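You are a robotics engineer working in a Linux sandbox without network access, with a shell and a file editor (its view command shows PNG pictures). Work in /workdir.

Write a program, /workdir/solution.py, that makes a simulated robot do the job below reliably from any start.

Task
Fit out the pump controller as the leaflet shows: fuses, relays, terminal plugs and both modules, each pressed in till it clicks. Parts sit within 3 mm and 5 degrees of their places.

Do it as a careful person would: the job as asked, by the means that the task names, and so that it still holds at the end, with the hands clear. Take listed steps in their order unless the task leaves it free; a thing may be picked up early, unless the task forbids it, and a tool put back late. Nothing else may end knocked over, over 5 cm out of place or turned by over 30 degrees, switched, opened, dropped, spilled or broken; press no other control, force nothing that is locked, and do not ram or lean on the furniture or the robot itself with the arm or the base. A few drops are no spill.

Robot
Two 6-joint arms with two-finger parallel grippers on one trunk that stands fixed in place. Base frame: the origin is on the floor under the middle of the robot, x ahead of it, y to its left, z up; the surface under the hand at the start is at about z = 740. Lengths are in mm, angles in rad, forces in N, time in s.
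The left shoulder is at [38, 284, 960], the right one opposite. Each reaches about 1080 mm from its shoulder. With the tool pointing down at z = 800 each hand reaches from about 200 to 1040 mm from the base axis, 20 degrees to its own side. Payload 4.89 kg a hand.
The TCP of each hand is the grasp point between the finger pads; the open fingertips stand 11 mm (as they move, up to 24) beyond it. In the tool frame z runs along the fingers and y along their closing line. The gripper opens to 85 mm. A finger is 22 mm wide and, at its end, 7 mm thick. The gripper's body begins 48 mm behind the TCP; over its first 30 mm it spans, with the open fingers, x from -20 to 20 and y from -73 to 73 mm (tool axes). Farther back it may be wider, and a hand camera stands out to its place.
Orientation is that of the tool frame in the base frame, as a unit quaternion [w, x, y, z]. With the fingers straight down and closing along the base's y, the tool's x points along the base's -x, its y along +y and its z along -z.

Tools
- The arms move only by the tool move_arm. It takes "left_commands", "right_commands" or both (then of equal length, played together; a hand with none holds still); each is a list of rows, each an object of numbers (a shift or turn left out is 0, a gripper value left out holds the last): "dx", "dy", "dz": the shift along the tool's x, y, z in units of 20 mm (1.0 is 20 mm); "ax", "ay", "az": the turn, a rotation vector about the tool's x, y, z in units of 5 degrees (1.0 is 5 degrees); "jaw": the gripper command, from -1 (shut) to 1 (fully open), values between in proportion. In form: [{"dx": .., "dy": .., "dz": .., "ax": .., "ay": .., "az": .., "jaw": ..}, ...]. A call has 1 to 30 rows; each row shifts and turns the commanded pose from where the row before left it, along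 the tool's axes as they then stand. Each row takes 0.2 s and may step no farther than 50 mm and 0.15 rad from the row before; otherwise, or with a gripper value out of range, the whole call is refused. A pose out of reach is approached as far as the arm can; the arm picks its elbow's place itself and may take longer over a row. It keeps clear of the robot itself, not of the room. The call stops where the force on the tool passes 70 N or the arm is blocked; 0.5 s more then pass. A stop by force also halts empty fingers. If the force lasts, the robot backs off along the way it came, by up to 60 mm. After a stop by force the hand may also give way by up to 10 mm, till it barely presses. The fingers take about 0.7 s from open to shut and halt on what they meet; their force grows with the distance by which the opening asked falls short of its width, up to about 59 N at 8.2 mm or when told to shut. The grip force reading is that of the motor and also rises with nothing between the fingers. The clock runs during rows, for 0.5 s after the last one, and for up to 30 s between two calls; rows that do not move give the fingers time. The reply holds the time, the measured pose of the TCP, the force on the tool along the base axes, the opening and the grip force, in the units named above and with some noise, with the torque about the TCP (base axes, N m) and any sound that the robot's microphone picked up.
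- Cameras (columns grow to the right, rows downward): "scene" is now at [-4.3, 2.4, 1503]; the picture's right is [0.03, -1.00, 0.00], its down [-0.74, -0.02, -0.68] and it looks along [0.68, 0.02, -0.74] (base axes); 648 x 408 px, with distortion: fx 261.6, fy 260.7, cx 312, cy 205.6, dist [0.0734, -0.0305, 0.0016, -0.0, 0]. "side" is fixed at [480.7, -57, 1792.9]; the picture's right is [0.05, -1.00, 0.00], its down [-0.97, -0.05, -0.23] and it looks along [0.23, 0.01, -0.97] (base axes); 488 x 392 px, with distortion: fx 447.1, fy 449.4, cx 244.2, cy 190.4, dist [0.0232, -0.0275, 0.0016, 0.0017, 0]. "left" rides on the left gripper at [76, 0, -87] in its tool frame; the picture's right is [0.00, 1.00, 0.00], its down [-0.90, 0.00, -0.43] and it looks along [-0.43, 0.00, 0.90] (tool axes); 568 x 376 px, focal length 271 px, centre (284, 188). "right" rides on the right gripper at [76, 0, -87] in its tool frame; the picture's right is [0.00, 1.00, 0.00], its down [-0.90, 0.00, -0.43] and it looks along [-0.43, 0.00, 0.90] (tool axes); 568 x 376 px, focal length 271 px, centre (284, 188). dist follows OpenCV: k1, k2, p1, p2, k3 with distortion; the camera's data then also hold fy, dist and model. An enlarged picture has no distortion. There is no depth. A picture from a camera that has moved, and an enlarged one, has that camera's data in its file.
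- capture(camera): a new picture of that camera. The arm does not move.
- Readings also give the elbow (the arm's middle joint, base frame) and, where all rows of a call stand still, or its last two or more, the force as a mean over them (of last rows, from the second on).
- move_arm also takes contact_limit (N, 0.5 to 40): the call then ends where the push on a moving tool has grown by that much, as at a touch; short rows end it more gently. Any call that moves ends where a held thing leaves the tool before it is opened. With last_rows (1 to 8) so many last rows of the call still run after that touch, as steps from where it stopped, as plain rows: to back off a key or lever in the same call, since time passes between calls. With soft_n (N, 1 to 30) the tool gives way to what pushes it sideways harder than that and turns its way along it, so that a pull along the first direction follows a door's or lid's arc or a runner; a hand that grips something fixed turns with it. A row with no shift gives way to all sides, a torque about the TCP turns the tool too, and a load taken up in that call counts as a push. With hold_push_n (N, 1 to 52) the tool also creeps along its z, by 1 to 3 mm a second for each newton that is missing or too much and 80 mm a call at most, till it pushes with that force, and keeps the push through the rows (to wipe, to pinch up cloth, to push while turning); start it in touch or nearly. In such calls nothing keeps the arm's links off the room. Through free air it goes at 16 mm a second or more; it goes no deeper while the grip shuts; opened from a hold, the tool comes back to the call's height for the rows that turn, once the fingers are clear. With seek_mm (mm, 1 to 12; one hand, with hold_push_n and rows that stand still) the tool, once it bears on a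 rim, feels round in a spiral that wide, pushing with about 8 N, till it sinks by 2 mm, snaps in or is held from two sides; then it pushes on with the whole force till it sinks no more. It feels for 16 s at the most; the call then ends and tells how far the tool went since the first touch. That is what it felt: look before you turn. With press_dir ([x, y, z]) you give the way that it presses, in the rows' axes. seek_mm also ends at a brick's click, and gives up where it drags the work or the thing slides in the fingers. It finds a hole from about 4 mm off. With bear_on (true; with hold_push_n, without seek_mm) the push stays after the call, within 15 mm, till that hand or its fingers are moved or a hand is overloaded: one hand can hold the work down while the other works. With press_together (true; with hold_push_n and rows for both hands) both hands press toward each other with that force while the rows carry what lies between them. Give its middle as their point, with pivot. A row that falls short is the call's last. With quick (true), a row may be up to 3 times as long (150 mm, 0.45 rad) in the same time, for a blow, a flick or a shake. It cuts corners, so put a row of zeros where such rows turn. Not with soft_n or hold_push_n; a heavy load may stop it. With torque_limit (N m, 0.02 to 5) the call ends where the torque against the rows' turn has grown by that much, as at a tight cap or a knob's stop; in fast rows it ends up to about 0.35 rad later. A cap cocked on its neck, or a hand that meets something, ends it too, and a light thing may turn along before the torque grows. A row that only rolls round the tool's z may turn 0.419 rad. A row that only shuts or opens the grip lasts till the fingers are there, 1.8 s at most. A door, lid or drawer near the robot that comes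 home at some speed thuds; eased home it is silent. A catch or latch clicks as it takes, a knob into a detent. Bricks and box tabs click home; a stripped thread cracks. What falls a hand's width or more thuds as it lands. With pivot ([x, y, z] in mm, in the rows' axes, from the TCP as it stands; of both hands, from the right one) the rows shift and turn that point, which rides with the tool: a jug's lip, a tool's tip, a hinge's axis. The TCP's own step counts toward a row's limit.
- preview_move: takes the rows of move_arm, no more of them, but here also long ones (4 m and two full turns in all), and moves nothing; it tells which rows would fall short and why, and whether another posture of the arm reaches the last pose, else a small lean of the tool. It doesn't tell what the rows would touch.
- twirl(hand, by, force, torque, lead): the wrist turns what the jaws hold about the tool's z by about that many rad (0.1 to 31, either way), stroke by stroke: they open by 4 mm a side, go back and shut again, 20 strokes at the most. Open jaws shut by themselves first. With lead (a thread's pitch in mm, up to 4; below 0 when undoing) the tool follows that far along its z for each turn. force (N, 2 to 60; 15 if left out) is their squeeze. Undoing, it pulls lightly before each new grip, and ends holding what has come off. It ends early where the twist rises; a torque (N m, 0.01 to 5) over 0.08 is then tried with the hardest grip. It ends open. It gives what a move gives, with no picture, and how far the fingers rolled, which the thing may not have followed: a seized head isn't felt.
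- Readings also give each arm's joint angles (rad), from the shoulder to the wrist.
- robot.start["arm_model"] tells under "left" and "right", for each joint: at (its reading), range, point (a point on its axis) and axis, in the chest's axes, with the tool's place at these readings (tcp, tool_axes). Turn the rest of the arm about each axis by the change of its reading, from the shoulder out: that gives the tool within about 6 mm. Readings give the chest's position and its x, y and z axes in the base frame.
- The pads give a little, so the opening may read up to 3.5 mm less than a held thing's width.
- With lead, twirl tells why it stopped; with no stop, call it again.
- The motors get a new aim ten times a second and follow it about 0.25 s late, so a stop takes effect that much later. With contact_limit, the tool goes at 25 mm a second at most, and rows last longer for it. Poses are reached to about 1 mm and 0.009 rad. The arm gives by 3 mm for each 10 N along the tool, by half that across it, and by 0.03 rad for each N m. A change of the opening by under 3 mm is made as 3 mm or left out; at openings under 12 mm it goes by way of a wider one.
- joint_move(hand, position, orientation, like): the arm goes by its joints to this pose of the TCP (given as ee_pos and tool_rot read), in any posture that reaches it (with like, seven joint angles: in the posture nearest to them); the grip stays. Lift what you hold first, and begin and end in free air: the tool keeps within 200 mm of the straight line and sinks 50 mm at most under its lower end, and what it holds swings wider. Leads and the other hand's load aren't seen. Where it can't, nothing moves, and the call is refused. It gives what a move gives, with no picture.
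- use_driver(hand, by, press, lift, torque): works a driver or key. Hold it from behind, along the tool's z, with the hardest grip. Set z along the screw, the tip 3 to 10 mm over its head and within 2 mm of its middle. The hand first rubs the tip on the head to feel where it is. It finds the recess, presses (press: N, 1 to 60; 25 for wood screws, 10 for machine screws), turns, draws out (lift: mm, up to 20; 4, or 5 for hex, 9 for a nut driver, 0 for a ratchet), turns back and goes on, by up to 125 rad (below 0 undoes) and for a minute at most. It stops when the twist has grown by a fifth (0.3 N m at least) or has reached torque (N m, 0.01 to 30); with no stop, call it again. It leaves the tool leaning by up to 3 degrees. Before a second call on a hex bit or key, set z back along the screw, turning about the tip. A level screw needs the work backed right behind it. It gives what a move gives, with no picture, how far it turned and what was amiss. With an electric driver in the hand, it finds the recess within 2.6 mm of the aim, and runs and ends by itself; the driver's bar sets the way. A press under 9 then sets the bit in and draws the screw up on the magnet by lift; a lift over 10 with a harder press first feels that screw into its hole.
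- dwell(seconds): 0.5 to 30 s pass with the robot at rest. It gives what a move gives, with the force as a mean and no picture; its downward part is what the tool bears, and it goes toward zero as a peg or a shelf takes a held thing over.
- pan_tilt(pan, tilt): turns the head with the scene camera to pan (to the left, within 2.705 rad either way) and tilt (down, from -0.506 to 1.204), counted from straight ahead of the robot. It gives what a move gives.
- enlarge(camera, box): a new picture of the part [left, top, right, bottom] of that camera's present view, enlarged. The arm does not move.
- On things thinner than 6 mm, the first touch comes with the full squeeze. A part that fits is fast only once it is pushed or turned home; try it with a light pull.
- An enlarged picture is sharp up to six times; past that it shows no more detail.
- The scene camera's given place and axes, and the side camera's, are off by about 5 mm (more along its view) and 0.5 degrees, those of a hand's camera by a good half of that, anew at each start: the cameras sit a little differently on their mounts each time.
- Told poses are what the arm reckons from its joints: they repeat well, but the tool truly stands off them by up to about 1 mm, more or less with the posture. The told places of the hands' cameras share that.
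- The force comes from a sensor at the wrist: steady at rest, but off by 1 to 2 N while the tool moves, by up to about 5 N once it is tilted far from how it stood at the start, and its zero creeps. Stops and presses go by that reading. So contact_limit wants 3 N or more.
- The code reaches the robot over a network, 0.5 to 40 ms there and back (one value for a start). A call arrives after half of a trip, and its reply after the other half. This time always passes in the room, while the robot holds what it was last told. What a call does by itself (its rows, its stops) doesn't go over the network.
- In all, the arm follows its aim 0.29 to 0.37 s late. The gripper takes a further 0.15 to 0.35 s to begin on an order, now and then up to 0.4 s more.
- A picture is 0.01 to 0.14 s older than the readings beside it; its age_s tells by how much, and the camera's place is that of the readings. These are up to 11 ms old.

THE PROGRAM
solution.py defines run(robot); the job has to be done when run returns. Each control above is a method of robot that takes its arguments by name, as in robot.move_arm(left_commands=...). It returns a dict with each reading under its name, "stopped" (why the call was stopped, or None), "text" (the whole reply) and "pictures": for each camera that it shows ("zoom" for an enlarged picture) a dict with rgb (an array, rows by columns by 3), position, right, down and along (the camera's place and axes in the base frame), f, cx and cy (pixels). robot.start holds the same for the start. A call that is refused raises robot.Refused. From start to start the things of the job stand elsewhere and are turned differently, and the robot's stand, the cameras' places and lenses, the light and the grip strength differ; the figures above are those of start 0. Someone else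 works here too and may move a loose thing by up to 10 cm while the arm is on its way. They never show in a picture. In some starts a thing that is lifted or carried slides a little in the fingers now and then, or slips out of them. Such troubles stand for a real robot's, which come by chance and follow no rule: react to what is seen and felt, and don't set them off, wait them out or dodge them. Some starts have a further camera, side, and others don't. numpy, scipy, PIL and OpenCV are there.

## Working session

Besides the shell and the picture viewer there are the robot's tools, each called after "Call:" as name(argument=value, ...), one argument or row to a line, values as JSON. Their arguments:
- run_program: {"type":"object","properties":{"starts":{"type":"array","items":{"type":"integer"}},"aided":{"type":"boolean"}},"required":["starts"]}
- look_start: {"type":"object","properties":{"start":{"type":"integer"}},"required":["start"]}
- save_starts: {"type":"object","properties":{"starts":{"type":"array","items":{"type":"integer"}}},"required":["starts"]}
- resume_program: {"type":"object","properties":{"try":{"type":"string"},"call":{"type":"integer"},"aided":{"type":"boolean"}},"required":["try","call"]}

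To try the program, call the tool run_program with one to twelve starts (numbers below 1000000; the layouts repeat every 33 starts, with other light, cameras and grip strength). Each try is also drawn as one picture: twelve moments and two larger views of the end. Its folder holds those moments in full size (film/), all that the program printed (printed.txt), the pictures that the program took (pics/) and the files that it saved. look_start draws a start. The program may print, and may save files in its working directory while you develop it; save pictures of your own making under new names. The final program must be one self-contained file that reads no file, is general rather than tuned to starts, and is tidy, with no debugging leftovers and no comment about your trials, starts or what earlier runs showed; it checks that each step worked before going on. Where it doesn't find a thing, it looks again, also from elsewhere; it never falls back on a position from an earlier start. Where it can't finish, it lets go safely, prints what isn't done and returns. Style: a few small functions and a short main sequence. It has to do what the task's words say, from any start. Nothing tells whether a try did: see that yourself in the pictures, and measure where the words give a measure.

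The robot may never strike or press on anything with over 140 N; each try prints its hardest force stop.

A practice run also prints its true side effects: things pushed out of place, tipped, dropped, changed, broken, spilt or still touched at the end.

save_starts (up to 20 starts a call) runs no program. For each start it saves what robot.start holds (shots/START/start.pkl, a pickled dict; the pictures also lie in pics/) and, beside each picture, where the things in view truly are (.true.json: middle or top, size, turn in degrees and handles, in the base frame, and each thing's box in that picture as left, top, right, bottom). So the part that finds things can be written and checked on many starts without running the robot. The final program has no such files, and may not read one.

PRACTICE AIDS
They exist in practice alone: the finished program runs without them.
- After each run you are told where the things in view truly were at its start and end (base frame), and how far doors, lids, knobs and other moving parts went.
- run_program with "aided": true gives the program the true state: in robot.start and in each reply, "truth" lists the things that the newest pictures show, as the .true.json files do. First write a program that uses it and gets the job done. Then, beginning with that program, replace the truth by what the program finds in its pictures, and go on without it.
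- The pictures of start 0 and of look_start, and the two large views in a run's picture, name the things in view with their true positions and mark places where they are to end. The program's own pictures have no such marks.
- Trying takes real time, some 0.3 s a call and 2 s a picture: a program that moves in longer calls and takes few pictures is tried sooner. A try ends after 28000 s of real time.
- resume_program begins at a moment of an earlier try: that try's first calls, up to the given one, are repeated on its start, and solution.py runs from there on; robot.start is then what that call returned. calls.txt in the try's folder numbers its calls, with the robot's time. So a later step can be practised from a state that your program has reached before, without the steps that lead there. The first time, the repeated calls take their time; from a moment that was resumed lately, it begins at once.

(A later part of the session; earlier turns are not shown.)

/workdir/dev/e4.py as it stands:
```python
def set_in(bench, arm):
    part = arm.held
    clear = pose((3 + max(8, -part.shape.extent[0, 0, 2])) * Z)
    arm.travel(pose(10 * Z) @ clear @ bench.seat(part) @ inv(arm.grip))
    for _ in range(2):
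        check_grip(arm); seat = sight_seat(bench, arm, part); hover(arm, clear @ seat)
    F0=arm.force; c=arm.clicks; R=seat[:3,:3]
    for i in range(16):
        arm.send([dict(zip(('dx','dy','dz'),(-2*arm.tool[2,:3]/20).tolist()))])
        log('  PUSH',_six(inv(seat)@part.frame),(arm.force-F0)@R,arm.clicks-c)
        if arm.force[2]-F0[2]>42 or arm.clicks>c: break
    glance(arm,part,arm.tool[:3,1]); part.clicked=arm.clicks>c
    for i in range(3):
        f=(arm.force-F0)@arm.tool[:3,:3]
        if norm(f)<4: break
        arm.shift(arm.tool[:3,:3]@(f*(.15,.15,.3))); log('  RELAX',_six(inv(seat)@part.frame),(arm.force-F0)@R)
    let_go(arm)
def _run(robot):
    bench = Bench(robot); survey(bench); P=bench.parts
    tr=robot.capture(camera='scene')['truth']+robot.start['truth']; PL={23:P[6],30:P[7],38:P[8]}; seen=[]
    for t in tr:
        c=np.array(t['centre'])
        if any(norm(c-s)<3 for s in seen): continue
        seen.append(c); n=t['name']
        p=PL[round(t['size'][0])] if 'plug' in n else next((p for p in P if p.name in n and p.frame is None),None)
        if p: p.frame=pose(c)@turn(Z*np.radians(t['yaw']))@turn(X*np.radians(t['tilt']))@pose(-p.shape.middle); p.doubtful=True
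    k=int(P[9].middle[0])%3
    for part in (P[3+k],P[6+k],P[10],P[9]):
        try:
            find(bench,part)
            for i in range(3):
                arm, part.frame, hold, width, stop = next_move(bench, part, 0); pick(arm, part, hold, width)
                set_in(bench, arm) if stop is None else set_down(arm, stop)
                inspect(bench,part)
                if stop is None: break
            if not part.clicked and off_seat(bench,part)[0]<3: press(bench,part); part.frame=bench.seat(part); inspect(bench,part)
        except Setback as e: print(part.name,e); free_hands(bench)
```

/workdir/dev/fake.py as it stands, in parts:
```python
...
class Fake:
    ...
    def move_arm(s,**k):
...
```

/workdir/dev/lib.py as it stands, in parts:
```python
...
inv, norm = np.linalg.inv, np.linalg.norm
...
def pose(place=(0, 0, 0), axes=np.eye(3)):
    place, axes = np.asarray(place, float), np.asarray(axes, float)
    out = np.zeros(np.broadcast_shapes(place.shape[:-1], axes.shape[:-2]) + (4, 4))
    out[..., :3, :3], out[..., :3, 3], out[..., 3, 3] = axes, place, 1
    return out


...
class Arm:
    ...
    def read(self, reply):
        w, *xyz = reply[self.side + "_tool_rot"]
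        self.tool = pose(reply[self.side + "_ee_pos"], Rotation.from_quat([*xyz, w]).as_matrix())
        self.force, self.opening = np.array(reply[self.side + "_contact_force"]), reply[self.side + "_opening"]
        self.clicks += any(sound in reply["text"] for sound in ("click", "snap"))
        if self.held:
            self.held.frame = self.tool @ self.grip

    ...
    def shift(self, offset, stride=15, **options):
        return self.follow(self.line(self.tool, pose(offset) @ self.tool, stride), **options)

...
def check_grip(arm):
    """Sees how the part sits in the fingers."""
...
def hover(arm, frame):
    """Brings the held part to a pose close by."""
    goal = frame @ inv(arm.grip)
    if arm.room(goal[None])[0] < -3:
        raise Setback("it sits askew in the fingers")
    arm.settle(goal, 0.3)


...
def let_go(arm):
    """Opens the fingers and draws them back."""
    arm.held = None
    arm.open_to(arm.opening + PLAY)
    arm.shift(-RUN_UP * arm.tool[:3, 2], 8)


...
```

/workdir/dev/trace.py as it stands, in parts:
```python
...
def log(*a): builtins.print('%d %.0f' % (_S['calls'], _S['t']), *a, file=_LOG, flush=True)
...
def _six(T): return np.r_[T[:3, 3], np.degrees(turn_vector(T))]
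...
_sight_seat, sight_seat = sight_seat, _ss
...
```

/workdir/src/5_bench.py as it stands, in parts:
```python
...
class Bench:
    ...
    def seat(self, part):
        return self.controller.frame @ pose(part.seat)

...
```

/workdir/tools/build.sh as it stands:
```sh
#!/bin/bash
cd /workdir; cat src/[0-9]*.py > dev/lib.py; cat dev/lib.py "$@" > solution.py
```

```bash
cd /workdir; cat > tools/lg.sh <<'E'
#!/bin/bash
# lg.sh RUN FROM TO [pattern]
awk -v a=$2 -v b=$3 '$1>=a && $1<=b' /workdir/runs/$1/log.txt | grep -E "${4:-.}" | sed -E 's/^([0-9]+) [0-9]+ +/\1 /; s/ +/ /g; s/\[ /[/g; s/ \]/]/g; s/-?0\.([] ])/0\1/g; s/\.([] ])/\1/g; s/\((left|right) hand\)//' | cut -c1-${5:-170}
E
chmod +x tools/lg.sh; tools/lg.sh 011_start5 60 400 "PUSH|PLAN.*seat|RELAX|heard|inspect" | awk '!/PUSH/ || (++n%2==0) || / 1$/'
```

```text
66 PLAN relay left w 28 [704.4 437.7 752] 45 > -45 seat cpu 22
91 PUSH [0.3 0.2 7.2 -0.1 0 -0.3] [-0.2 -0.5 1.7] 0
93 PUSH [0.2 0.4 5.8 -0.5 -0.1 -0.3] [-2.3 0.4 9.5] 0
95 PUSH [0.2 0.4 5 -0.9 0 -0.3] [-4 -0.2 16.6] 0
97 PUSH [0.1 0.5 3.9 -1.4 0.1 -0.3] [-5.5 -1.1 24.2] 0
99 PUSH [0.3 0.3 1.7 -1.7 0.1 -0.4] [-7 0.6 29.6] 0
100 mv l {} [587.5 172.2 800] F [-4.3 -2.5 31.2] op 27.9 heard: snap
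100 PUSH [0.3 0.3 -0.2 -1.9 -0.2 -0.3] [-4.8 -1.9 30.9] 1
102 RELAX [0.2 0.3 -0.3 -1.2 -0.2 -0.3] [0.9 -4.5 11.9]
103 RELAX [0.2 0.2 -0.3 -0.8 -0.4 -0.2] [2.8 -3.7 6]
104 RELAX [0.1 0.2 -0.2 -0.6 -0.2 -0.3] [0.3 -2.9 3.6]
110 inspect 0.77 [0.4 0.9 1.6 -2.2 0 0.6] off [0.6 1.4 2.9]
142 inspect 0.65 [-0.7 1.4 0.5 0.9 0.3 -0.4] off [203.2 -15.4 90.5]
142 PLAN green plug right w 23 [501.7 -148.4 749.2] 61 > -30 seat cpu 28
166 PUSH [-0.3 0.9 9.4 0.3 0 -0.1] [0.2 -0.1 -0.1] 0
168 PUSH [-0.3 0.7 7.9 0.1 -0.1 -0.2] [-0.6 -0.9 6.8] 0
170 PUSH [-0.2 0.8 8 -0.1 -0.1 -0.2] [-1.6 -2.5 14.4] 0
172 PUSH [-0.2 0.8 8 -0.4 -0.2 -0.1] [-0.7 -3.9 23.7] 0
174 PUSH [-0.4 0.9 7.9 -0.7 -0.2 -0.2] [-2 -6.6 32.7] 0
176 PUSH [-0.1 1.7 6.8 -0.9 -0.4 0] [-3.4 -6.6 39.8] 0
178 PUSH [1.2 2.7 -0.3 -0.5 -0.4 0.2] [-0.9 -1.1 32.8] 0
180 PUSH [1.2 2.8 -0.4 -0.6 -0.5 0] [-1.4 -3 40.5] 0
183 RELAX [1.1 2.7 -1.7 -0.5 -0.4 0.1] [2.8 -3.9 18.9]
184 RELAX [1.1 2.7 -1.7 -0.1 -0.3 0] [1.6 -1.6 8.2]
185 RELAX [1.2 2.8 -1.7 0.1 -0.3 0] [2.6 -2.8 4.3]
191 inspect 0.62 [-1.3 -0.5 7.2 -4 1 -0.5] off [1.9 5.7 4.1]
201 mv r {'hold_push_n': 36} [586.6 39 805.2] F [-6.8 -12.1 34.9] op 0.0 heard: snap
207 inspect 0.73 [0.4 -0.9 1 -1.8 0.4 0] off [1.1 1 1.9]
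214 PLAN display module left w 56 [772 -44.3 752.2] -5 > 0 seat cpu 32
239 PUSH [-0.2 -0.7 10.6 0 0.2 -0.1] [-0.4 0 0.6] 0
241 PUSH [0.4 0.4 8.3 0.4 0.2 -0.2] [-1.1 3.3 4.6] 0
243 PUSH [0.4 0.6 7 0.4 0.2 -0.2] [-2.4 3.8 9.9] 0
245 PUSH [0.3 0.5 5.6 0.3 -0.1 -0.2] [-1.9 4.6 15.1] 0
247 mv l {} [806.6 53 791.2] F [-1.2 5.4 15.2] op 56.0 heard: snap
247 PUSH [0.3 0.4 1.7 0 -0.3 -0.1] [-2 5 15.7] 1
249 RELAX [0.3 0.4 1.6 0 -0.3 -0.1] [2.1 0.5 5.4]
250 RELAX [0.4 0.4 1.6 -0.1 -0.2 -0.1] [-0.6 0.5 3.9]
256 inspect 0.84 [-0.4 -0.6 0.2 -0.2 -0.5 0.2] off [0.3 1.6 0.7]
264 PLAN network module left w 46 [755 -239.2 761.5] 51 > -45 seat cpu 35
291 PUSH [0.4 -0.4 7.1 0.4 -0.3 0] [0.5 0 0.2] 0
293 PUSH [0.4 -0.6 6.5 -0.1 -0.6 -0.1] [-1.8 -0.3 7.2] 0
295 PUSH [0.4 -0.5 6.3 -0.5 -0.8 -0.2] [-5 -0.6 15.6] 0
297 PUSH [0.4 -0.1 6.4 -1 -0.9 -0.4] [-6.8 -1.1 23.7] 0
299 PUSH [0.5 0 6.3 -1.4 -0.9 -0.5] [-10.1 -1.4 33.8] 0
301 PUSH [0.7 0 6.2 -2 -0.8 -0.2] [-9.3 -0.4 41.8] 0
304 RELAX [0.8 0.2 6.2 -1.7 -0.7 0.1] [1 -9.5 24.2]
305 RELAX [0.1 2.6 4.8 -0.4 -0.6 0.3] [1.5 -1.4 12.2]
306 RELAX [0 2.5 4.9 -0.4 -0.4 0.2] [1 -1.6 8.6]
312 inspect 0.77 [0.7 0 1 -6.8 0.3 -0.1] off [1.5 6.4 7.2]
323 mv l {'hold_push_n': 52} [763 137.9 825.7] F [-12.6 -7.6 50.2] op 0.0 heard: snap
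329 inspect 0.85 [0.6 0.5 0.4 -1.8 0 0.1] off [0.6 0.4 1.8]
```

```bash
cd /workdir; tools/lg.sh 011_start8 130 185 "PLAN|!!|stopped|glance|heard" 220; echo; tools/lg.sh 011_start21 60 215 "PUSH|PLAN|!!|stopped|inspect|hold_push|heard" 200| awk '!/PUSH/ || (++n%3==0)'; echo; tools/lg.sh 011_start3 195 214
```

```text
135 PLAN blue plug right w 26 [776.4 -370.5 758.8] 0 > 0 [535.5 204.4 748.2] cpu 30
138 glance 0.33 [-16.5 -5.1 0.8 6.6 -18.4 -0.5]
138 !! blue plug it has moved
145 PLAN display module right w 38 [882.4 -316 755.9] 10 > 15 seat cpu 33
149 glance 0.67 [-1.2 0.6 1.2 -0.5 -4.3 -0.1]
159 mv r {} [712.9 -179.3 851] F [-0.3 -0.1 0] op 0.0 stopped in row 20 : the held thing left the tool
159 !! display module the arm did not get there
168 PLAN network module right w 46 [671.7 -379.8 755.3] 17 > 0 [535.5 214.3 749] cpu 37
171 glance 0.80 [0.2 -0.2 -0.4 -0.1 -0.3 -0.1]
181 mv r {} [592.1 -78 848.7] F [-0.2 0.4 -0.2] op 26.5 stopped in row 10 : the held thing left the tool
181 !! network module the arm did not get there
183 mv r {'contact_limit': 4} [535.7 190.8 763.9] F [-0.2 0.1 1.2] op 0.0 stopped in row 22 : TOUCH
185 !! end t=302 cpu=37 mem=336

67 PLAN relay left w 28 [878.4 134 752] 0 > 0 [490.5 -61 751] cpu 23
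86 mv l {'contact_limit': 4} [490.2 -73.5 772.8] F [-0.5 0.2 0.6] op 28.1 stopped in row 6 : TOUCH
93 inspect 0.83 [-1 0.4 0 0.3 0.4 0] off [321.4 -15.4 178.7]
93 PLAN relay right w 28 [489.9 -74.3 751.7] 45 > -45 seat cpu 24
120 PUSH [0.5 0 9 -0.2 0.2 0.1] [1.8 0.5 8.3] 0
123 PUSH [0.7 0 9.2 -0.8 0.5 0.2] [4 1.2 19.4] 0
126 PUSH [0.6 0.1 9.2 -1.3 0.6 0.3] [6.4 1.8 31] 0
129 PUSH [0.3 0.2 9 -1.8 0.6 0.4] [11.2 2.6 40.6] 0
147 inspect 0.81 [0.4 5.9 -0.7 -0.5 0.6 0.2] off [2.7 8.3 0.3]
153 mv r {'contact_limit': 4} [787.8 60.8 834.7] F [-0.4 -0.1 0.9] op 0.0 stopped in row 6 : TOUCH
154 mv r {'hold_push_n': 12} [787.7 60.8 834.7] F [-2.4 -1.4 11] op 0.0 
155 mv r {'hold_push_n': 24} [787.7 60.8 834.6] F [-5.3 -3 23.3] op 0.0 
156 mv r {'hold_push_n': 36} [787.7 60.8 834.6] F [-8.6 -5 37.1] op 0.0 
157 mv r {'hold_push_n': 46} [787.7 60.8 834.5] F [-10.3 -6.2 45.8] op 0.0 
158 mv r {'hold_push_n': 52} [787.7 60.8 834.5] F [-11.8 -6.9 50.9] op 0.0 
166 inspect 0.42 [-2.5 0.5 6.3 -0.3 3.3 0] off [3.3 6.3 3.4]
174 PLAN green plug right w 26 [614.1 -115.8 759] 0 > 0 [490.5 -95.6 748.2] cpu 32
198 inspect 0.71 [-1 0.7 0.3 0.1 0.3 0.2] off [396.5 -15.8 178.5]
198 PLAN green plug right w 23 [490.7 -98.9 748.8] 60 > -30 seat cpu 33
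211 mv r {} [766.2 123.9 850.1] F [-0.9 1.9 -0.1] op 0.0 stopped in row 29 : the held thing left the tool
211 !! green plug the arm did not get there

195 mv l {} [869.9 228.4 797.3] F [1.7 -0.7 22.3] op 22.8 
195 PUSH [-0.9 0.9 10.4 -0.7 0.2 0] [-2.4 2.3 24.6] 0
196 mv l {} [870 228.4 797.2] F [1.2 -0.7 25.7] op 22.8 
196 PUSH [-1.1 0.8 10.3 -0.9 0.3 0.1] [-1.9 2.2 28] 0
197 mv l {} [870 228.3 797.1] F [0.3 -0.5 29.8] op 22.8 
197 PUSH [-1.2 0.9 10.2 -1 0.5 -0.1] [-1 1.8 32.1] 0
198 mv l {} [870.1 228.2 796.8] F [-0.5 -0.1 33.5] op 22.8 
198 PUSH [-1.3 0.9 10 -1.1 0.5 -0.1] [-0.3 1.2 35.8] 0
199 mv l {} [870.1 228.1 796.7] F [-1 -0.1 37.5] op 22.8 
199 PUSH [-1.3 0.9 9.9 -1.4 0.7 0] [0.1 1.1 39.8] 0
200 mv l {} [869.9 227.2 795.3] F [-1.1 -1.3 38.3] op 22.8 
200 PUSH [-0.9 1.7 8.5 -1.4 0.7 0] [0.5 2.2 40.6] 0
201 mv l {} [870.3 225.7 793.5] F [0.8 -4.4 38] op 22.8 
201 PUSH [-1 3.3 6.7 -1.3 0.7 -0.1] [-0.7 5.7 40.3] 0
202 mv l {} [870.4 225.4 793] F [0.5 -5 41] op 22.8 
202 PUSH [-1 3.7 6.2 -1.3 0.7 -0.1] [-0.2 6.2 43.3] 0
203 grip 0.74 [1.1 0 0.1 0 3.1 0]
204 mv l {} [870.5 225.5 793] F [-0.8 3.3 21.4] op 22.8 
204 RELAX [-1 3.6 6.2 -1.1 0.6 0.1] [-0.8 -2.2 23.7]
205 mv l {} [870.6 225.5 793] F [-3.6 5.2 13.5] op 22.8 
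205 RELAX [-1 3.7 6.1 -0.9 0.4 0.3] [1.5 -4.6 15.8]
206 mv l {} [870.7 225.7 793.2] F [-2.6 5.3 6.3] op 22.8 
206 RELAX [-1 3.7 6.3 -0.7 0.1 0.3] [0.5 -4.5 8.6]
207 mv l {} [870.7 225.7 793.2] F [-1.1 1.1 -1.5] op 31.6 
208 !! green plug there is no place to look from
209 mv l {} [872.6 211.4 805.8] F [-0.6 1 -2] op 39.6 
210 FIND display module
210 !! display module there is no clear way
211 mv l {} [871.2 207.7 811.5] F [-0.7 0.9 -2] op 47.6 
212 FIND network module
212 !! network module there is no clear way
213 mv l {} [870.6 203.9 816.7] F [-0.9 0.9 -2.1] op 55.6 
214 !! end t=301 cpu=31 mem=353
```

```bash
cd /workdir; tools/lg.sh 011_start21 0 148 "calib|glance|grip|seat|RELAX|insp|!!" | tail -15; tools/lg.sh 011_start21 116 119 PUSH; echo; tools/lg.sh 011_start3 160 191 "glance|grip|seat|PUSH|PLAN"; echo; for s in 5 8 21 3; do tools/lg.sh 011_start$s 0 400 "seat|grip|heard" | awk '/PLAN/{printf "\n%s %s %s>%s: ",$1,$3,$(NF-5),$(NF-3)} / (grip|seat) 0/{printf "%s%s %s %s] ",substr($2,1,1),$4,$5,$6} /heard/{printf "SNAP "}'; done; tools/lg.sh 011_start21 215 400 "PUSH|hold_push|inspect" | awk '!/PUSH/ || (++n%3==0) || / 1$/'
```

```text
45 calib right [4.4 1.1 -0.7 0.4 0.2 0.1] [669.1 113 740 0 0 178.1]
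70 glance 0.77 [0.1 0 -0.4 -0.1 -0.2 -0.1]
82 grip 0.72 [0.7 0 0.7 0 -0.1 0]
93 inspect 0.83 [-1 0.4 0 0.3 0.4 0] off [321.4 -15.4 178.7]
93 PLAN relay right w 28 [489.9 -74.3 751.7] 45 > -45 seat cpu 24
97 glance 0.85 [0.3 -0.1 0.1 0.2 0.1 0]
108 grip 0.66 [-0.7 0.2 1 0 1.9 0]
109 seat 0.82 [0.1 -0.1 -0.2 0 0.1 0]
113 grip 0.65 [-0.6 -0.4 0 0 0.9 0]
114 seat 0.79 [0.2 -0.1 -0.3 0.1 0.1 0]
131 grip 0.61 [-2 -0.4 2.4 0 -2.2 0]
132 RELAX [0.3 0.2 8.9 -1.9 1.1 0.3] [1.3 -7.2 26]
133 RELAX [0.9 1.6 9 -1.3 0.7 0.2] [-0.6 -5.1 17.2]
134 RELAX [0.9 3 9.3 -0.7 0.5 0.1] [-0.7 -2.4 11.5]
147 inspect 0.81 [0.4 5.9 -0.7 -0.5 0.6 0.2] off [2.7 8.3 0.3]
118 PUSH [0.6 -0.1 9 0.1 0 -0.1] [0 -0.1 0.7] 0
119 PUSH [0.5 0 9 0 0.1 -0.1] [1 0.1 4.6] 0

165 PLAN green plug left w 23 [492.4 51.1 748.7] 59 > -30 seat cpu 30
168 glance 0.76 [0.9 -0.8 -0.2 0.8 0.6 0.2]
179 grip 0.72 [-0.6 -0.1 -0.4 0 0.4 0]
180 seat 0.75 [-0.3 0.9 -0.6 0.3 0.6 -0.3]
184 grip 0.59 [3.5 -0.1 -4.4 0 8.2 0]
185 seat 0.75 [0.1 0.7 -0.9 0.3 0.7 -0.3]
189 PUSH [-0.6 0.7 10.8 0.2 0.1 0.2] [-0.3 1.9 3.7] 0
190 PUSH [-0.6 0.8 10.8 -0.2 0.1 0] [-2.9 2.9 8.6] 0
191 PUSH [-0.6 0.8 10.8 -0.3 -0.1 0.1] [-0.5 2 12.3] 0


66 relay 45>-45: g[-0.7 -0.4 -0.5] s[-0.1 -0.2 0.1] g[-1.1 -0.2 0.9] s[0 -0.1 0] SNAP g[-0.7 -0.3 0.1] g[-0.8 -0.3 0.4] 
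142 green 61>-30: g[-0.4 -0.2 -0.9] s[0 -0.1 0.2] g[0.2 -0.7 -0.3] s[0.1 0 0.2] g[6.9 0.3 -10.2] SNAP 
214 display -5>0: g[-0.2 -0.6 -0.5] s[0.1 -0.1 0.1] g[-0.1 -0.7 0] s[0.1 0 -0.2] SNAP g[-0.3 -0.5 0] 
264 network 51>-45: g[0.3 -0.6 -0.5] s[0.2 0 0.3] g[-0.3 -0.4 0.4] s[0.2 0.3 0.4] g[-1.5 -0.4 -0.7] SNAP 
61 relay 45>-45: g[10.1 0 0] s[0.1 -0.1 0.1] g[5.1 -1.1 4] s[0.1 -0.5 0] g[-4.6 -1.9 -3.2] SNAP 
145 display 10>15: g[0.7 0 0.7] 
93 relay 45>-45: g[-0.7 0.2 1] s[0.1 -0.1 -0.2] g[-0.6 -0.4 0] s[0.2 -0.1 -0.3] g[-2 -0.4 2.4] g[-0.7 0 0.9] 
198 green 60>-30: 
220 display -10>0: g[-0.1 -0.1 0] s[0.7 0.9 -0.1] g[-1.1 -0.3 0] s[0.2 -0.2 0.1] SNAP g[-0.9 -0.2 0.3] 
271 network 32>-60: g[-0.9 0.1 -0.6] s[0.2 -0.4 -0.2] g[2.3 -0.3 0.2] s[0.3 -0.7 0.2] g[-1.1 -0.3 1.1] SNAP g[-0.5 -0.4 0] 
88 relay -44>45: g[2.3 -0.5 -1] s[0.7 1.3 -1.5] g[-0.4 -0.9 0.7] s[0.4 2.2 -1.3] SNAP g[0.1 -0.8 0.2] g[-0.5 0 0.2] 
165 green 59>-30: g[-0.6 -0.1 -0.4] s[-0.3 0.9 -0.6] g[3.5 -0.1 -4.4] s[0.1 0.7 -0.9] g[1.1 0 0.1] 246 PUSH [0.4 1.1 9 0 0 0] [0.6 4.8 4.9] 0
249 PUSH [0.3 1 6.7 -0.2 0 0.1] [2.2 6.6 12.1] 0
252 PUSH [-0.1 1.1 5.4 -0.3 0 0.3] [4.1 8.6 21.2] 0
253 PUSH [-0.1 1 1.9 -0.3 0 0.3] [4.1 8.2 19.4] 1
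263 inspect 0.78 [0.5 0.9 0.8 -0.2 0.8 -0.3] off [0.8 2.7 0.7]
296 PUSH [0.4 -0.4 7.7 -0.1 0 0.2] [-0.4 0.2 0.2] 0
299 PUSH [0.4 -0.4 7.6 -0.9 0 0.2] [0.9 0.6 14.3] 0
302 PUSH [0.4 -0.1 7.5 -1.8 -0.1 0.3] [2.3 -0.5 29.3] 0
305 PUSH [0.3 -0.1 7.5 -2.5 0 0.6] [4.6 1.7 42.8] 0
316 inspect 0.63 [0.5 2.4 0.3 -2.8 0.5 -0.3] off [0.4 6.2 2.3]
323 mv l {'hold_push_n': 12} [610.2 65.7 831] F [-2.4 -1.1 11] op 0.0 
324 mv l {'hold_push_n': 24} [610.3 65.3 829.8] F [-5.8 -0.5 24] op 0.0 
325 mv l {'hold_push_n': 36} [610 65.2 824.9] F [-8.6 -0.7 35] op 0.0 heard: snap
331 inspect 0.78 [0.1 -0.4 -0.1 -0.2 0.1 -0.1] off [0.5 -0.1 0.3]
```

```bash
cd /workdir
python3 - <<'E'
s=open('dev/e4.py').read()
a=s.index("    F0=arm.force"); b=s.index("def _run")
s=s[:a]+'''    R=seat[:3,:3]
    for off in ((0,0,0),(0,2.5,0),(0,-2.5,0),(2.5,0,0),(-2,2,0)):
        hover(arm, clear @ seat @ pose(off)); F0=arm.force; arm.shift(-8*Z,2,contact_limit=4); a=_six(inv(seat)@part.frame)[:3]; t=_S['t']
        r=bench.robot.move_arm(**{arm.side+'_commands':[{'dx':0}]*2},hold_push_n=12,seek_mm=4,press_dir=(-arm.tool[2,:3]).tolist()); arm.read(r)
        log('  SEEK',a,_six(inv(seat)@part.frame),(arm.force-F0)@R,'%.0fs'%(_S['t']-t),[l for l in r['text'].split('\\n') if not l.startswith(('left_','right_','time','chest','head','left j','right j'))])
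        for i in range(2): arm.shift(arm.tool[:3,:3]@((arm.force-F0)@arm.tool[:3,:3]*(.15,.15,.3)))
        log('  RELAX',_six(inv(seat)@part.frame),(arm.force-F0)@R)
        if off[0]!=-2: arm.shift(7*Z); check_grip(arm); seat=sight_seat(bench,arm,part)
    let_go(arm)
'''+s[b:]
s=s.replace("(P[3+k],P[6+k],P[10],P[9])","(P[3+k],P[6+k],P[9],P[10])").replace("            if not part.clicked and","            if 0 and")
open('dev/e5.py','w').write(s)
E
tools/build.sh dev/trace.py dev/e5.py
```

```text
(no output)
```

Call:
run_program(
  starts=[5,12],
  aided=true,
)

```text
start 5: the program ran to its end; ended at 677 s after 398 calls; force stops 0; side effects: none; picture: runs/012_start5/film.png
truly, at the start (base frame, mm): pump controller middle [707.0, 95.0, 762.0], turned -1.0 degrees; pump relay middle [705.0, 437.0, 751.0], turned 116.0 degrees; pump fuse middle [947.0, 353.0, 745.0], turned 104.0 degrees; pump relay middle [756.0, 239.0, 755.0], turned 161.0 degrees; pump fuse middle [744.0, 497.0, 745.0], turned -17.0 degrees; pump relay middle [939.0, 57.0, 751.0], turned 56.0 degrees; pump fuse middle [652.0, 335.0, 745.0], turned 73.0 degrees; terminal plug middle [784.0, -280.0, 750.0], turned 20.0 degrees; terminal plug middle [677.0, -238.0, 758.0], turned 91.0 degrees; terminal plug middle [930.0, -75.0, 748.0], turned 38.0 degrees; network module middle [756.0, -240.0, 761.0], turned -97.0 degrees; display module middle [772.0, -45.0, 751.0], turned 88.0 degrees; stock carton middle [780.0, 630.0, 770.0], turned -87.0 degrees; parts board middle [834.0, 366.0, 751.0], turned -72.0 degrees; parts board middle [750.0, -184.0, 751.0], turned -89.0 degrees; stock carton middle [950.0, 620.0, 770.0], turned -94.0 degrees
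truly, at the end (base frame, mm): pump controller middle [706.0, 96.0, 762.0], turned 0.0 degrees; pump relay middle [586.0, 147.0, 786.0], turned 0.0 degrees; pump fuse middle [947.0, 353.0, 745.0], turned 104.0 degrees; pump relay middle [754.0, 233.0, 751.0], turned 162.0 degrees; pump fuse middle [744.0, 497.0, 745.0], turned -17.0 degrees; pump relay middle [939.0, 57.0, 751.0], turned 56.0 degrees; pump fuse middle [652.0, 335.0, 745.0], turned 73.0 degrees; terminal plug middle [592.0, 39.0, 775.0], turned 2.0 degrees; terminal plug middle [677.0, -238.0, 758.0], turned 91.0 degrees; terminal plug middle [930.0, -75.0, 748.0], turned 38.0 degrees; network module middle [502.0, -149.0, 749.0], turned 1.0 degrees; display module middle [805.0, 60.0, 773.0], turned 0.0 degrees; parts board middle [750.0, -184.0, 751.0], turned -89.0 degrees; leaflet middle [1116.0, 90.0, 873.0], turned -91.0 degrees; parts board middle [834.0, 366.0, 751.0], turned -72.0 degrees
311 network module it has slipped
398 end t=677 cpu=34 mem=333

start 12: the program ran to its end; ended at 185 s after 106 calls; force stops 0; side effects: none; picture: runs/012_start12/film.png
truly, at the start (base frame, mm): pump controller middle [641.0, 55.0, 762.0], turned -10.0 degrees; pump relay middle [929.0, 336.0, 761.0], turned -45.0 degrees; pump fuse middle [811.0, 255.0, 755.0], turned -79.0 degrees; pump relay middle [656.0, 364.0, 751.0], turned 125.0 degrees; pump fuse middle [773.0, 493.0, 745.0], turned -172.0 degrees; pump relay middle [764.0, 375.0, 761.0], turned -70.0 degrees; pump fuse middle [928.0, 479.0, 745.0], turned 33.0 degrees; terminal plug middle [940.0, 30.0, 748.0], turned 172.0 degrees; terminal plug middle [923.0, 88.0, 748.0], turned -28.0 degrees; terminal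 plug middle [693.0, -296.0, 748.0], turned -83.0 degrees; network module middle [908.0, -24.0, 749.0], turned 133.0 degrees; display module middle [652.0, -179.0, 751.0], turned 98.0 degrees; parts board middle [778.0, -202.0, 751.0], turned -103.0 degrees; stock carton middle [780.0, 630.0, 770.0], turned -87.0 degrees; stock carton middle [780.0, -430.0, 770.0], turned -92.0 degrees; parts board middle [834.0, 329.0, 751.0], turned -94.0 degrees
truly, at the end (base frame, mm): pump controller middle [575.0, -90.0, 762.0], turned 54.0 degrees; pump relay middle [929.0, 336.0, 761.0], turned -45.0 degrees; pump fuse middle [811.0, 255.0, 755.0], turned -79.0 degrees; pump relay middle [656.0, 364.0, 751.0], turned 125.0 degrees; pump fuse middle [773.0, 493.0, 745.0], turned -172.0 degrees; pump relay middle [528.0, -71.0, 785.0], turned 54.0 degrees; pump fuse middle [928.0, 479.0, 745.0], turned 33.0 degrees; terminal plug middle [940.0, 30.0, 748.0], turned 172.0 degrees; terminal plug middle [923.0, 88.0, 748.0], turned -28.0 degrees; terminal plug middle [693.0, -296.0, 748.0], turned -83.0 degrees; network module middle [908.0, -24.0, 749.0], turned 133.0 degrees; display module middle [652.0, -179.0, 751.0], turned 98.0 degrees; parts board middle [778.0, -202.0, 751.0], turned -103.0 degrees; stock carton middle [780.0, -430.0, 770.0], turned -92.0 degrees
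105 relay the socket is not where it was
106 Tra (_Robot(robot))
         ~~~~^^^^^^^^^^^^^^^
  File "solution.py", line 1376, in _run
    except Setback as e: print(part.name,e); free_hands(bench)
                                             ~~~~~~~~~~^^^^^^^
  File "solution.py", line 1211, in free_hands
    arm.travel(pose(15 * Z) @ frame @ inv(arm.grip))
    ~~~~~~~~~~^^^^^^^^^^^^^^^^^^^^^^^^^^^^^^^^^^^^^^
  File "solution.py", line 727, in travel
    raise Setback("the arm did not get there")
<run_path>.Setback: the arm did not get there

106 end t=185 cpu=20 mem=353
```

```bash
cd /workdir; tools/lg.sh 012_start5 0 900 "SEEK" 400 | head -2; for s in 5 12; do tools/lg.sh 012_start$s 0 900 "SEEK|PLAN.*seat|!!|inspect" 400 | sed -E "s/\['.*(sank|held|no hole|gave|drag|slid|nothing)/\1/" | cut -c1-130; done
```

```text
94 SEEK [0.6 0.5 6] [-0.1 3.5 2.9 -1.5 1.4 2.3] [-8 3.4 9.7] 17s ['the left tool went since the first touch: [-0.4, 3.8, -3.4]']
104 SEEK [0.9 2.7 4.8] [0.9 2.3 2.9 0.1 -1.4 2] [0.6 1.1 1] 7s ['the left tool went since the first touch: [-1.8, -0.8, -1.1]', 'stopped in row 2 : it sank and bears again, or is held from two sides; the commanded pose is now the measured one']
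66 PLAN relay left w 28 [704.3 437.6 751.8] 45 > -45 seat cpu 19
94 SEEK [0.6 0.5 6] [-0.1 3.5 2.9 -1.5 1.4 2.3] [-8 3.4 9.7] 17s ['the left tool went since the first touch: [-0.4, 3.8, -3.4]']
104 SEEK [0.9 2.7 4.8] [0.9 2.3 2.9 0.1 -1.4 2] [0.6 1.1 1] 7s held from two sides; the commanded pose is now the measured one']
114 SEEK [0.4 -2.5 7.1] [-0.7 0.6 4.2 -2.1 -2.3 -0.5] [0 0 0.8] 12s held from two sides; the commanded pose is now the measured on
124 SEEK [3 -0.1 4.9] [0.4 -0.5 3.2 -3.2 -0.5 0.6] [0.4 0.3 1.4] 8s held from two sides; the commanded pose is now the measured on
134 SEEK [-2.2 1.5 8] [0 2.5 4.7 -6.3 -1.4 -0.2] [-0.6 -1.2 0.9] 8s held from two sides; the commanded pose is now the measured on
142 inspect 0.80 [0.7 -0.3 1.9 -2.4 0.8 0.4] off [2.2 6.4 8.7]
174 inspect 0.64 [-0.8 1.8 1.8 1.1 0.1 -0.3] off [203.2 -15.5 91]
174 PLAN green plug right w 23 [501.7 -148.5 749] 61 > -30 seat cpu 25
201 SEEK [0 -0.5 7.6] [1 -3 6.6 -1.3 -0.4 -0.4] [0.2 0.8 0.5] 16s held from two sides; the commanded pose is now the measured one'
211 SEEK [0.5 2 12.3] [1.1 0.3 6.9 -0.5 0.2 -0.8] [0.9 6.6 -2.7] 8s held from two sides; the commanded pose is now the measured on
221 SEEK [-0.2 -2.9 10.2] [1.1 1.6 8.3 0 -0.1 -0.1] [0.3 0.5 0.8] 11s held from two sides; the commanded pose is now the measured 
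231 SEEK [2.6 -0.9 8.3] [1.1 -1.6 6.8 -1.2 -0.4 0.2] [0 0.9 0.1] 12s held from two sides; the commanded pose is now the measured o
241 SEEK [-2.2 1.4 8.6] [0.6 -2.2 7 0.2 0.1 2.2] [0 0.1 0.9] 14s held from two sides; the commanded pose is now the measured one']
249 inspect 0.71 [0 0.6 0.4 3.5 3.6 -0.2] off [1.7 7.5 5.5]
257 PLAN network module left w 46 [755.1 -239.1 761.6] 51 > -45 seat cpu 28
287 SEEK [-0.3 -0.1 7.4] [0.1 0.1 5.8 -1 -1.2 1.7] [0.4 0.4 1.2] 14s held from two sides; the commanded pose is now the measured o
297 SEEK [0.3 3 7.7] [0.6 1.5 5.2 -1.8 1.2 0.4] [-0.5 -0.6 0.3] 11s held from two sides; the commanded pose is now the measured on
307 SEEK [0 -2.3 2.8] [-2.9 -17.8 -6 -0.4 -1.7 1.4] [1.6 3 6.6] 18s ['the left tool went since the first touch: [-4.1, -15.6, -5.4
311 !! network module it has slipped
322 PLAN display module left w 56 [773 -44 752.2] -4 > 0 seat cpu 33
350 SEEK [0.8 1.4 9] [0.5 1.4 5.6 -0.4 -0.7 0.2] [-0.2 0 1.7] 6s held from two sides; the commanded pose is now the measured one']
360 SEEK [0.9 1.3 8.7] [0.4 1.4 5.1 -0.2 0.2 0.3] [1.4 -0.9 2] 8s held from two sides; the commanded pose is now the measured one'
370 SEEK [0.3 -3 10.2] [0.4 1 5.4 -0.2 -0.5 0.2] [0.3 -0.7 2.2] 8s held from two sides; the commanded pose is now the measured one
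380 SEEK [2.8 -0.5 10.1] [0.8 1.4 5.5 -0.5 0.1 0] [0.3 0.5 1.7] 7s held from two sides; the commanded pose is now the measured one
390 SEEK [-2.4 2.2 10.6] [0.3 1.6 5.6 0.3 -1 0.1] [-1.5 -0.2 0.6] 7s held from two sides; the commanded pose is now the measured o
398 inspect 0.83 [-0.2 -0.7 0.4 -0.3 -0.2 0.3] off [2.5 5.9 1.2]
398 !! end t=677 cpu=34 mem=333
62 PLAN relay left w 28 [763.8 374.6 761.5] 45 > -45 seat cpu 20
90 SEEK [-0.5 0.4 6.4] [-0.4 -0.4 3.4 -0.4 0.5 -1.3] [-10.4 6.8 8.2] 17s ['the left tool went since the first touch: [0.5, -0.9, -
100 SEEK [0 4.5 5] [-2.1 6.5 -1.1 -1.3 -1.1 3.3] [2.8 5.3 23.9] 18s ['the left tool went since the first touch: [-3.8, 2.7, -3.2]'
105 !! relay the socket is not where it was
106 !! Tra (_Robot(robot))
106 !! end t=185 cpu=20 mem=353
```

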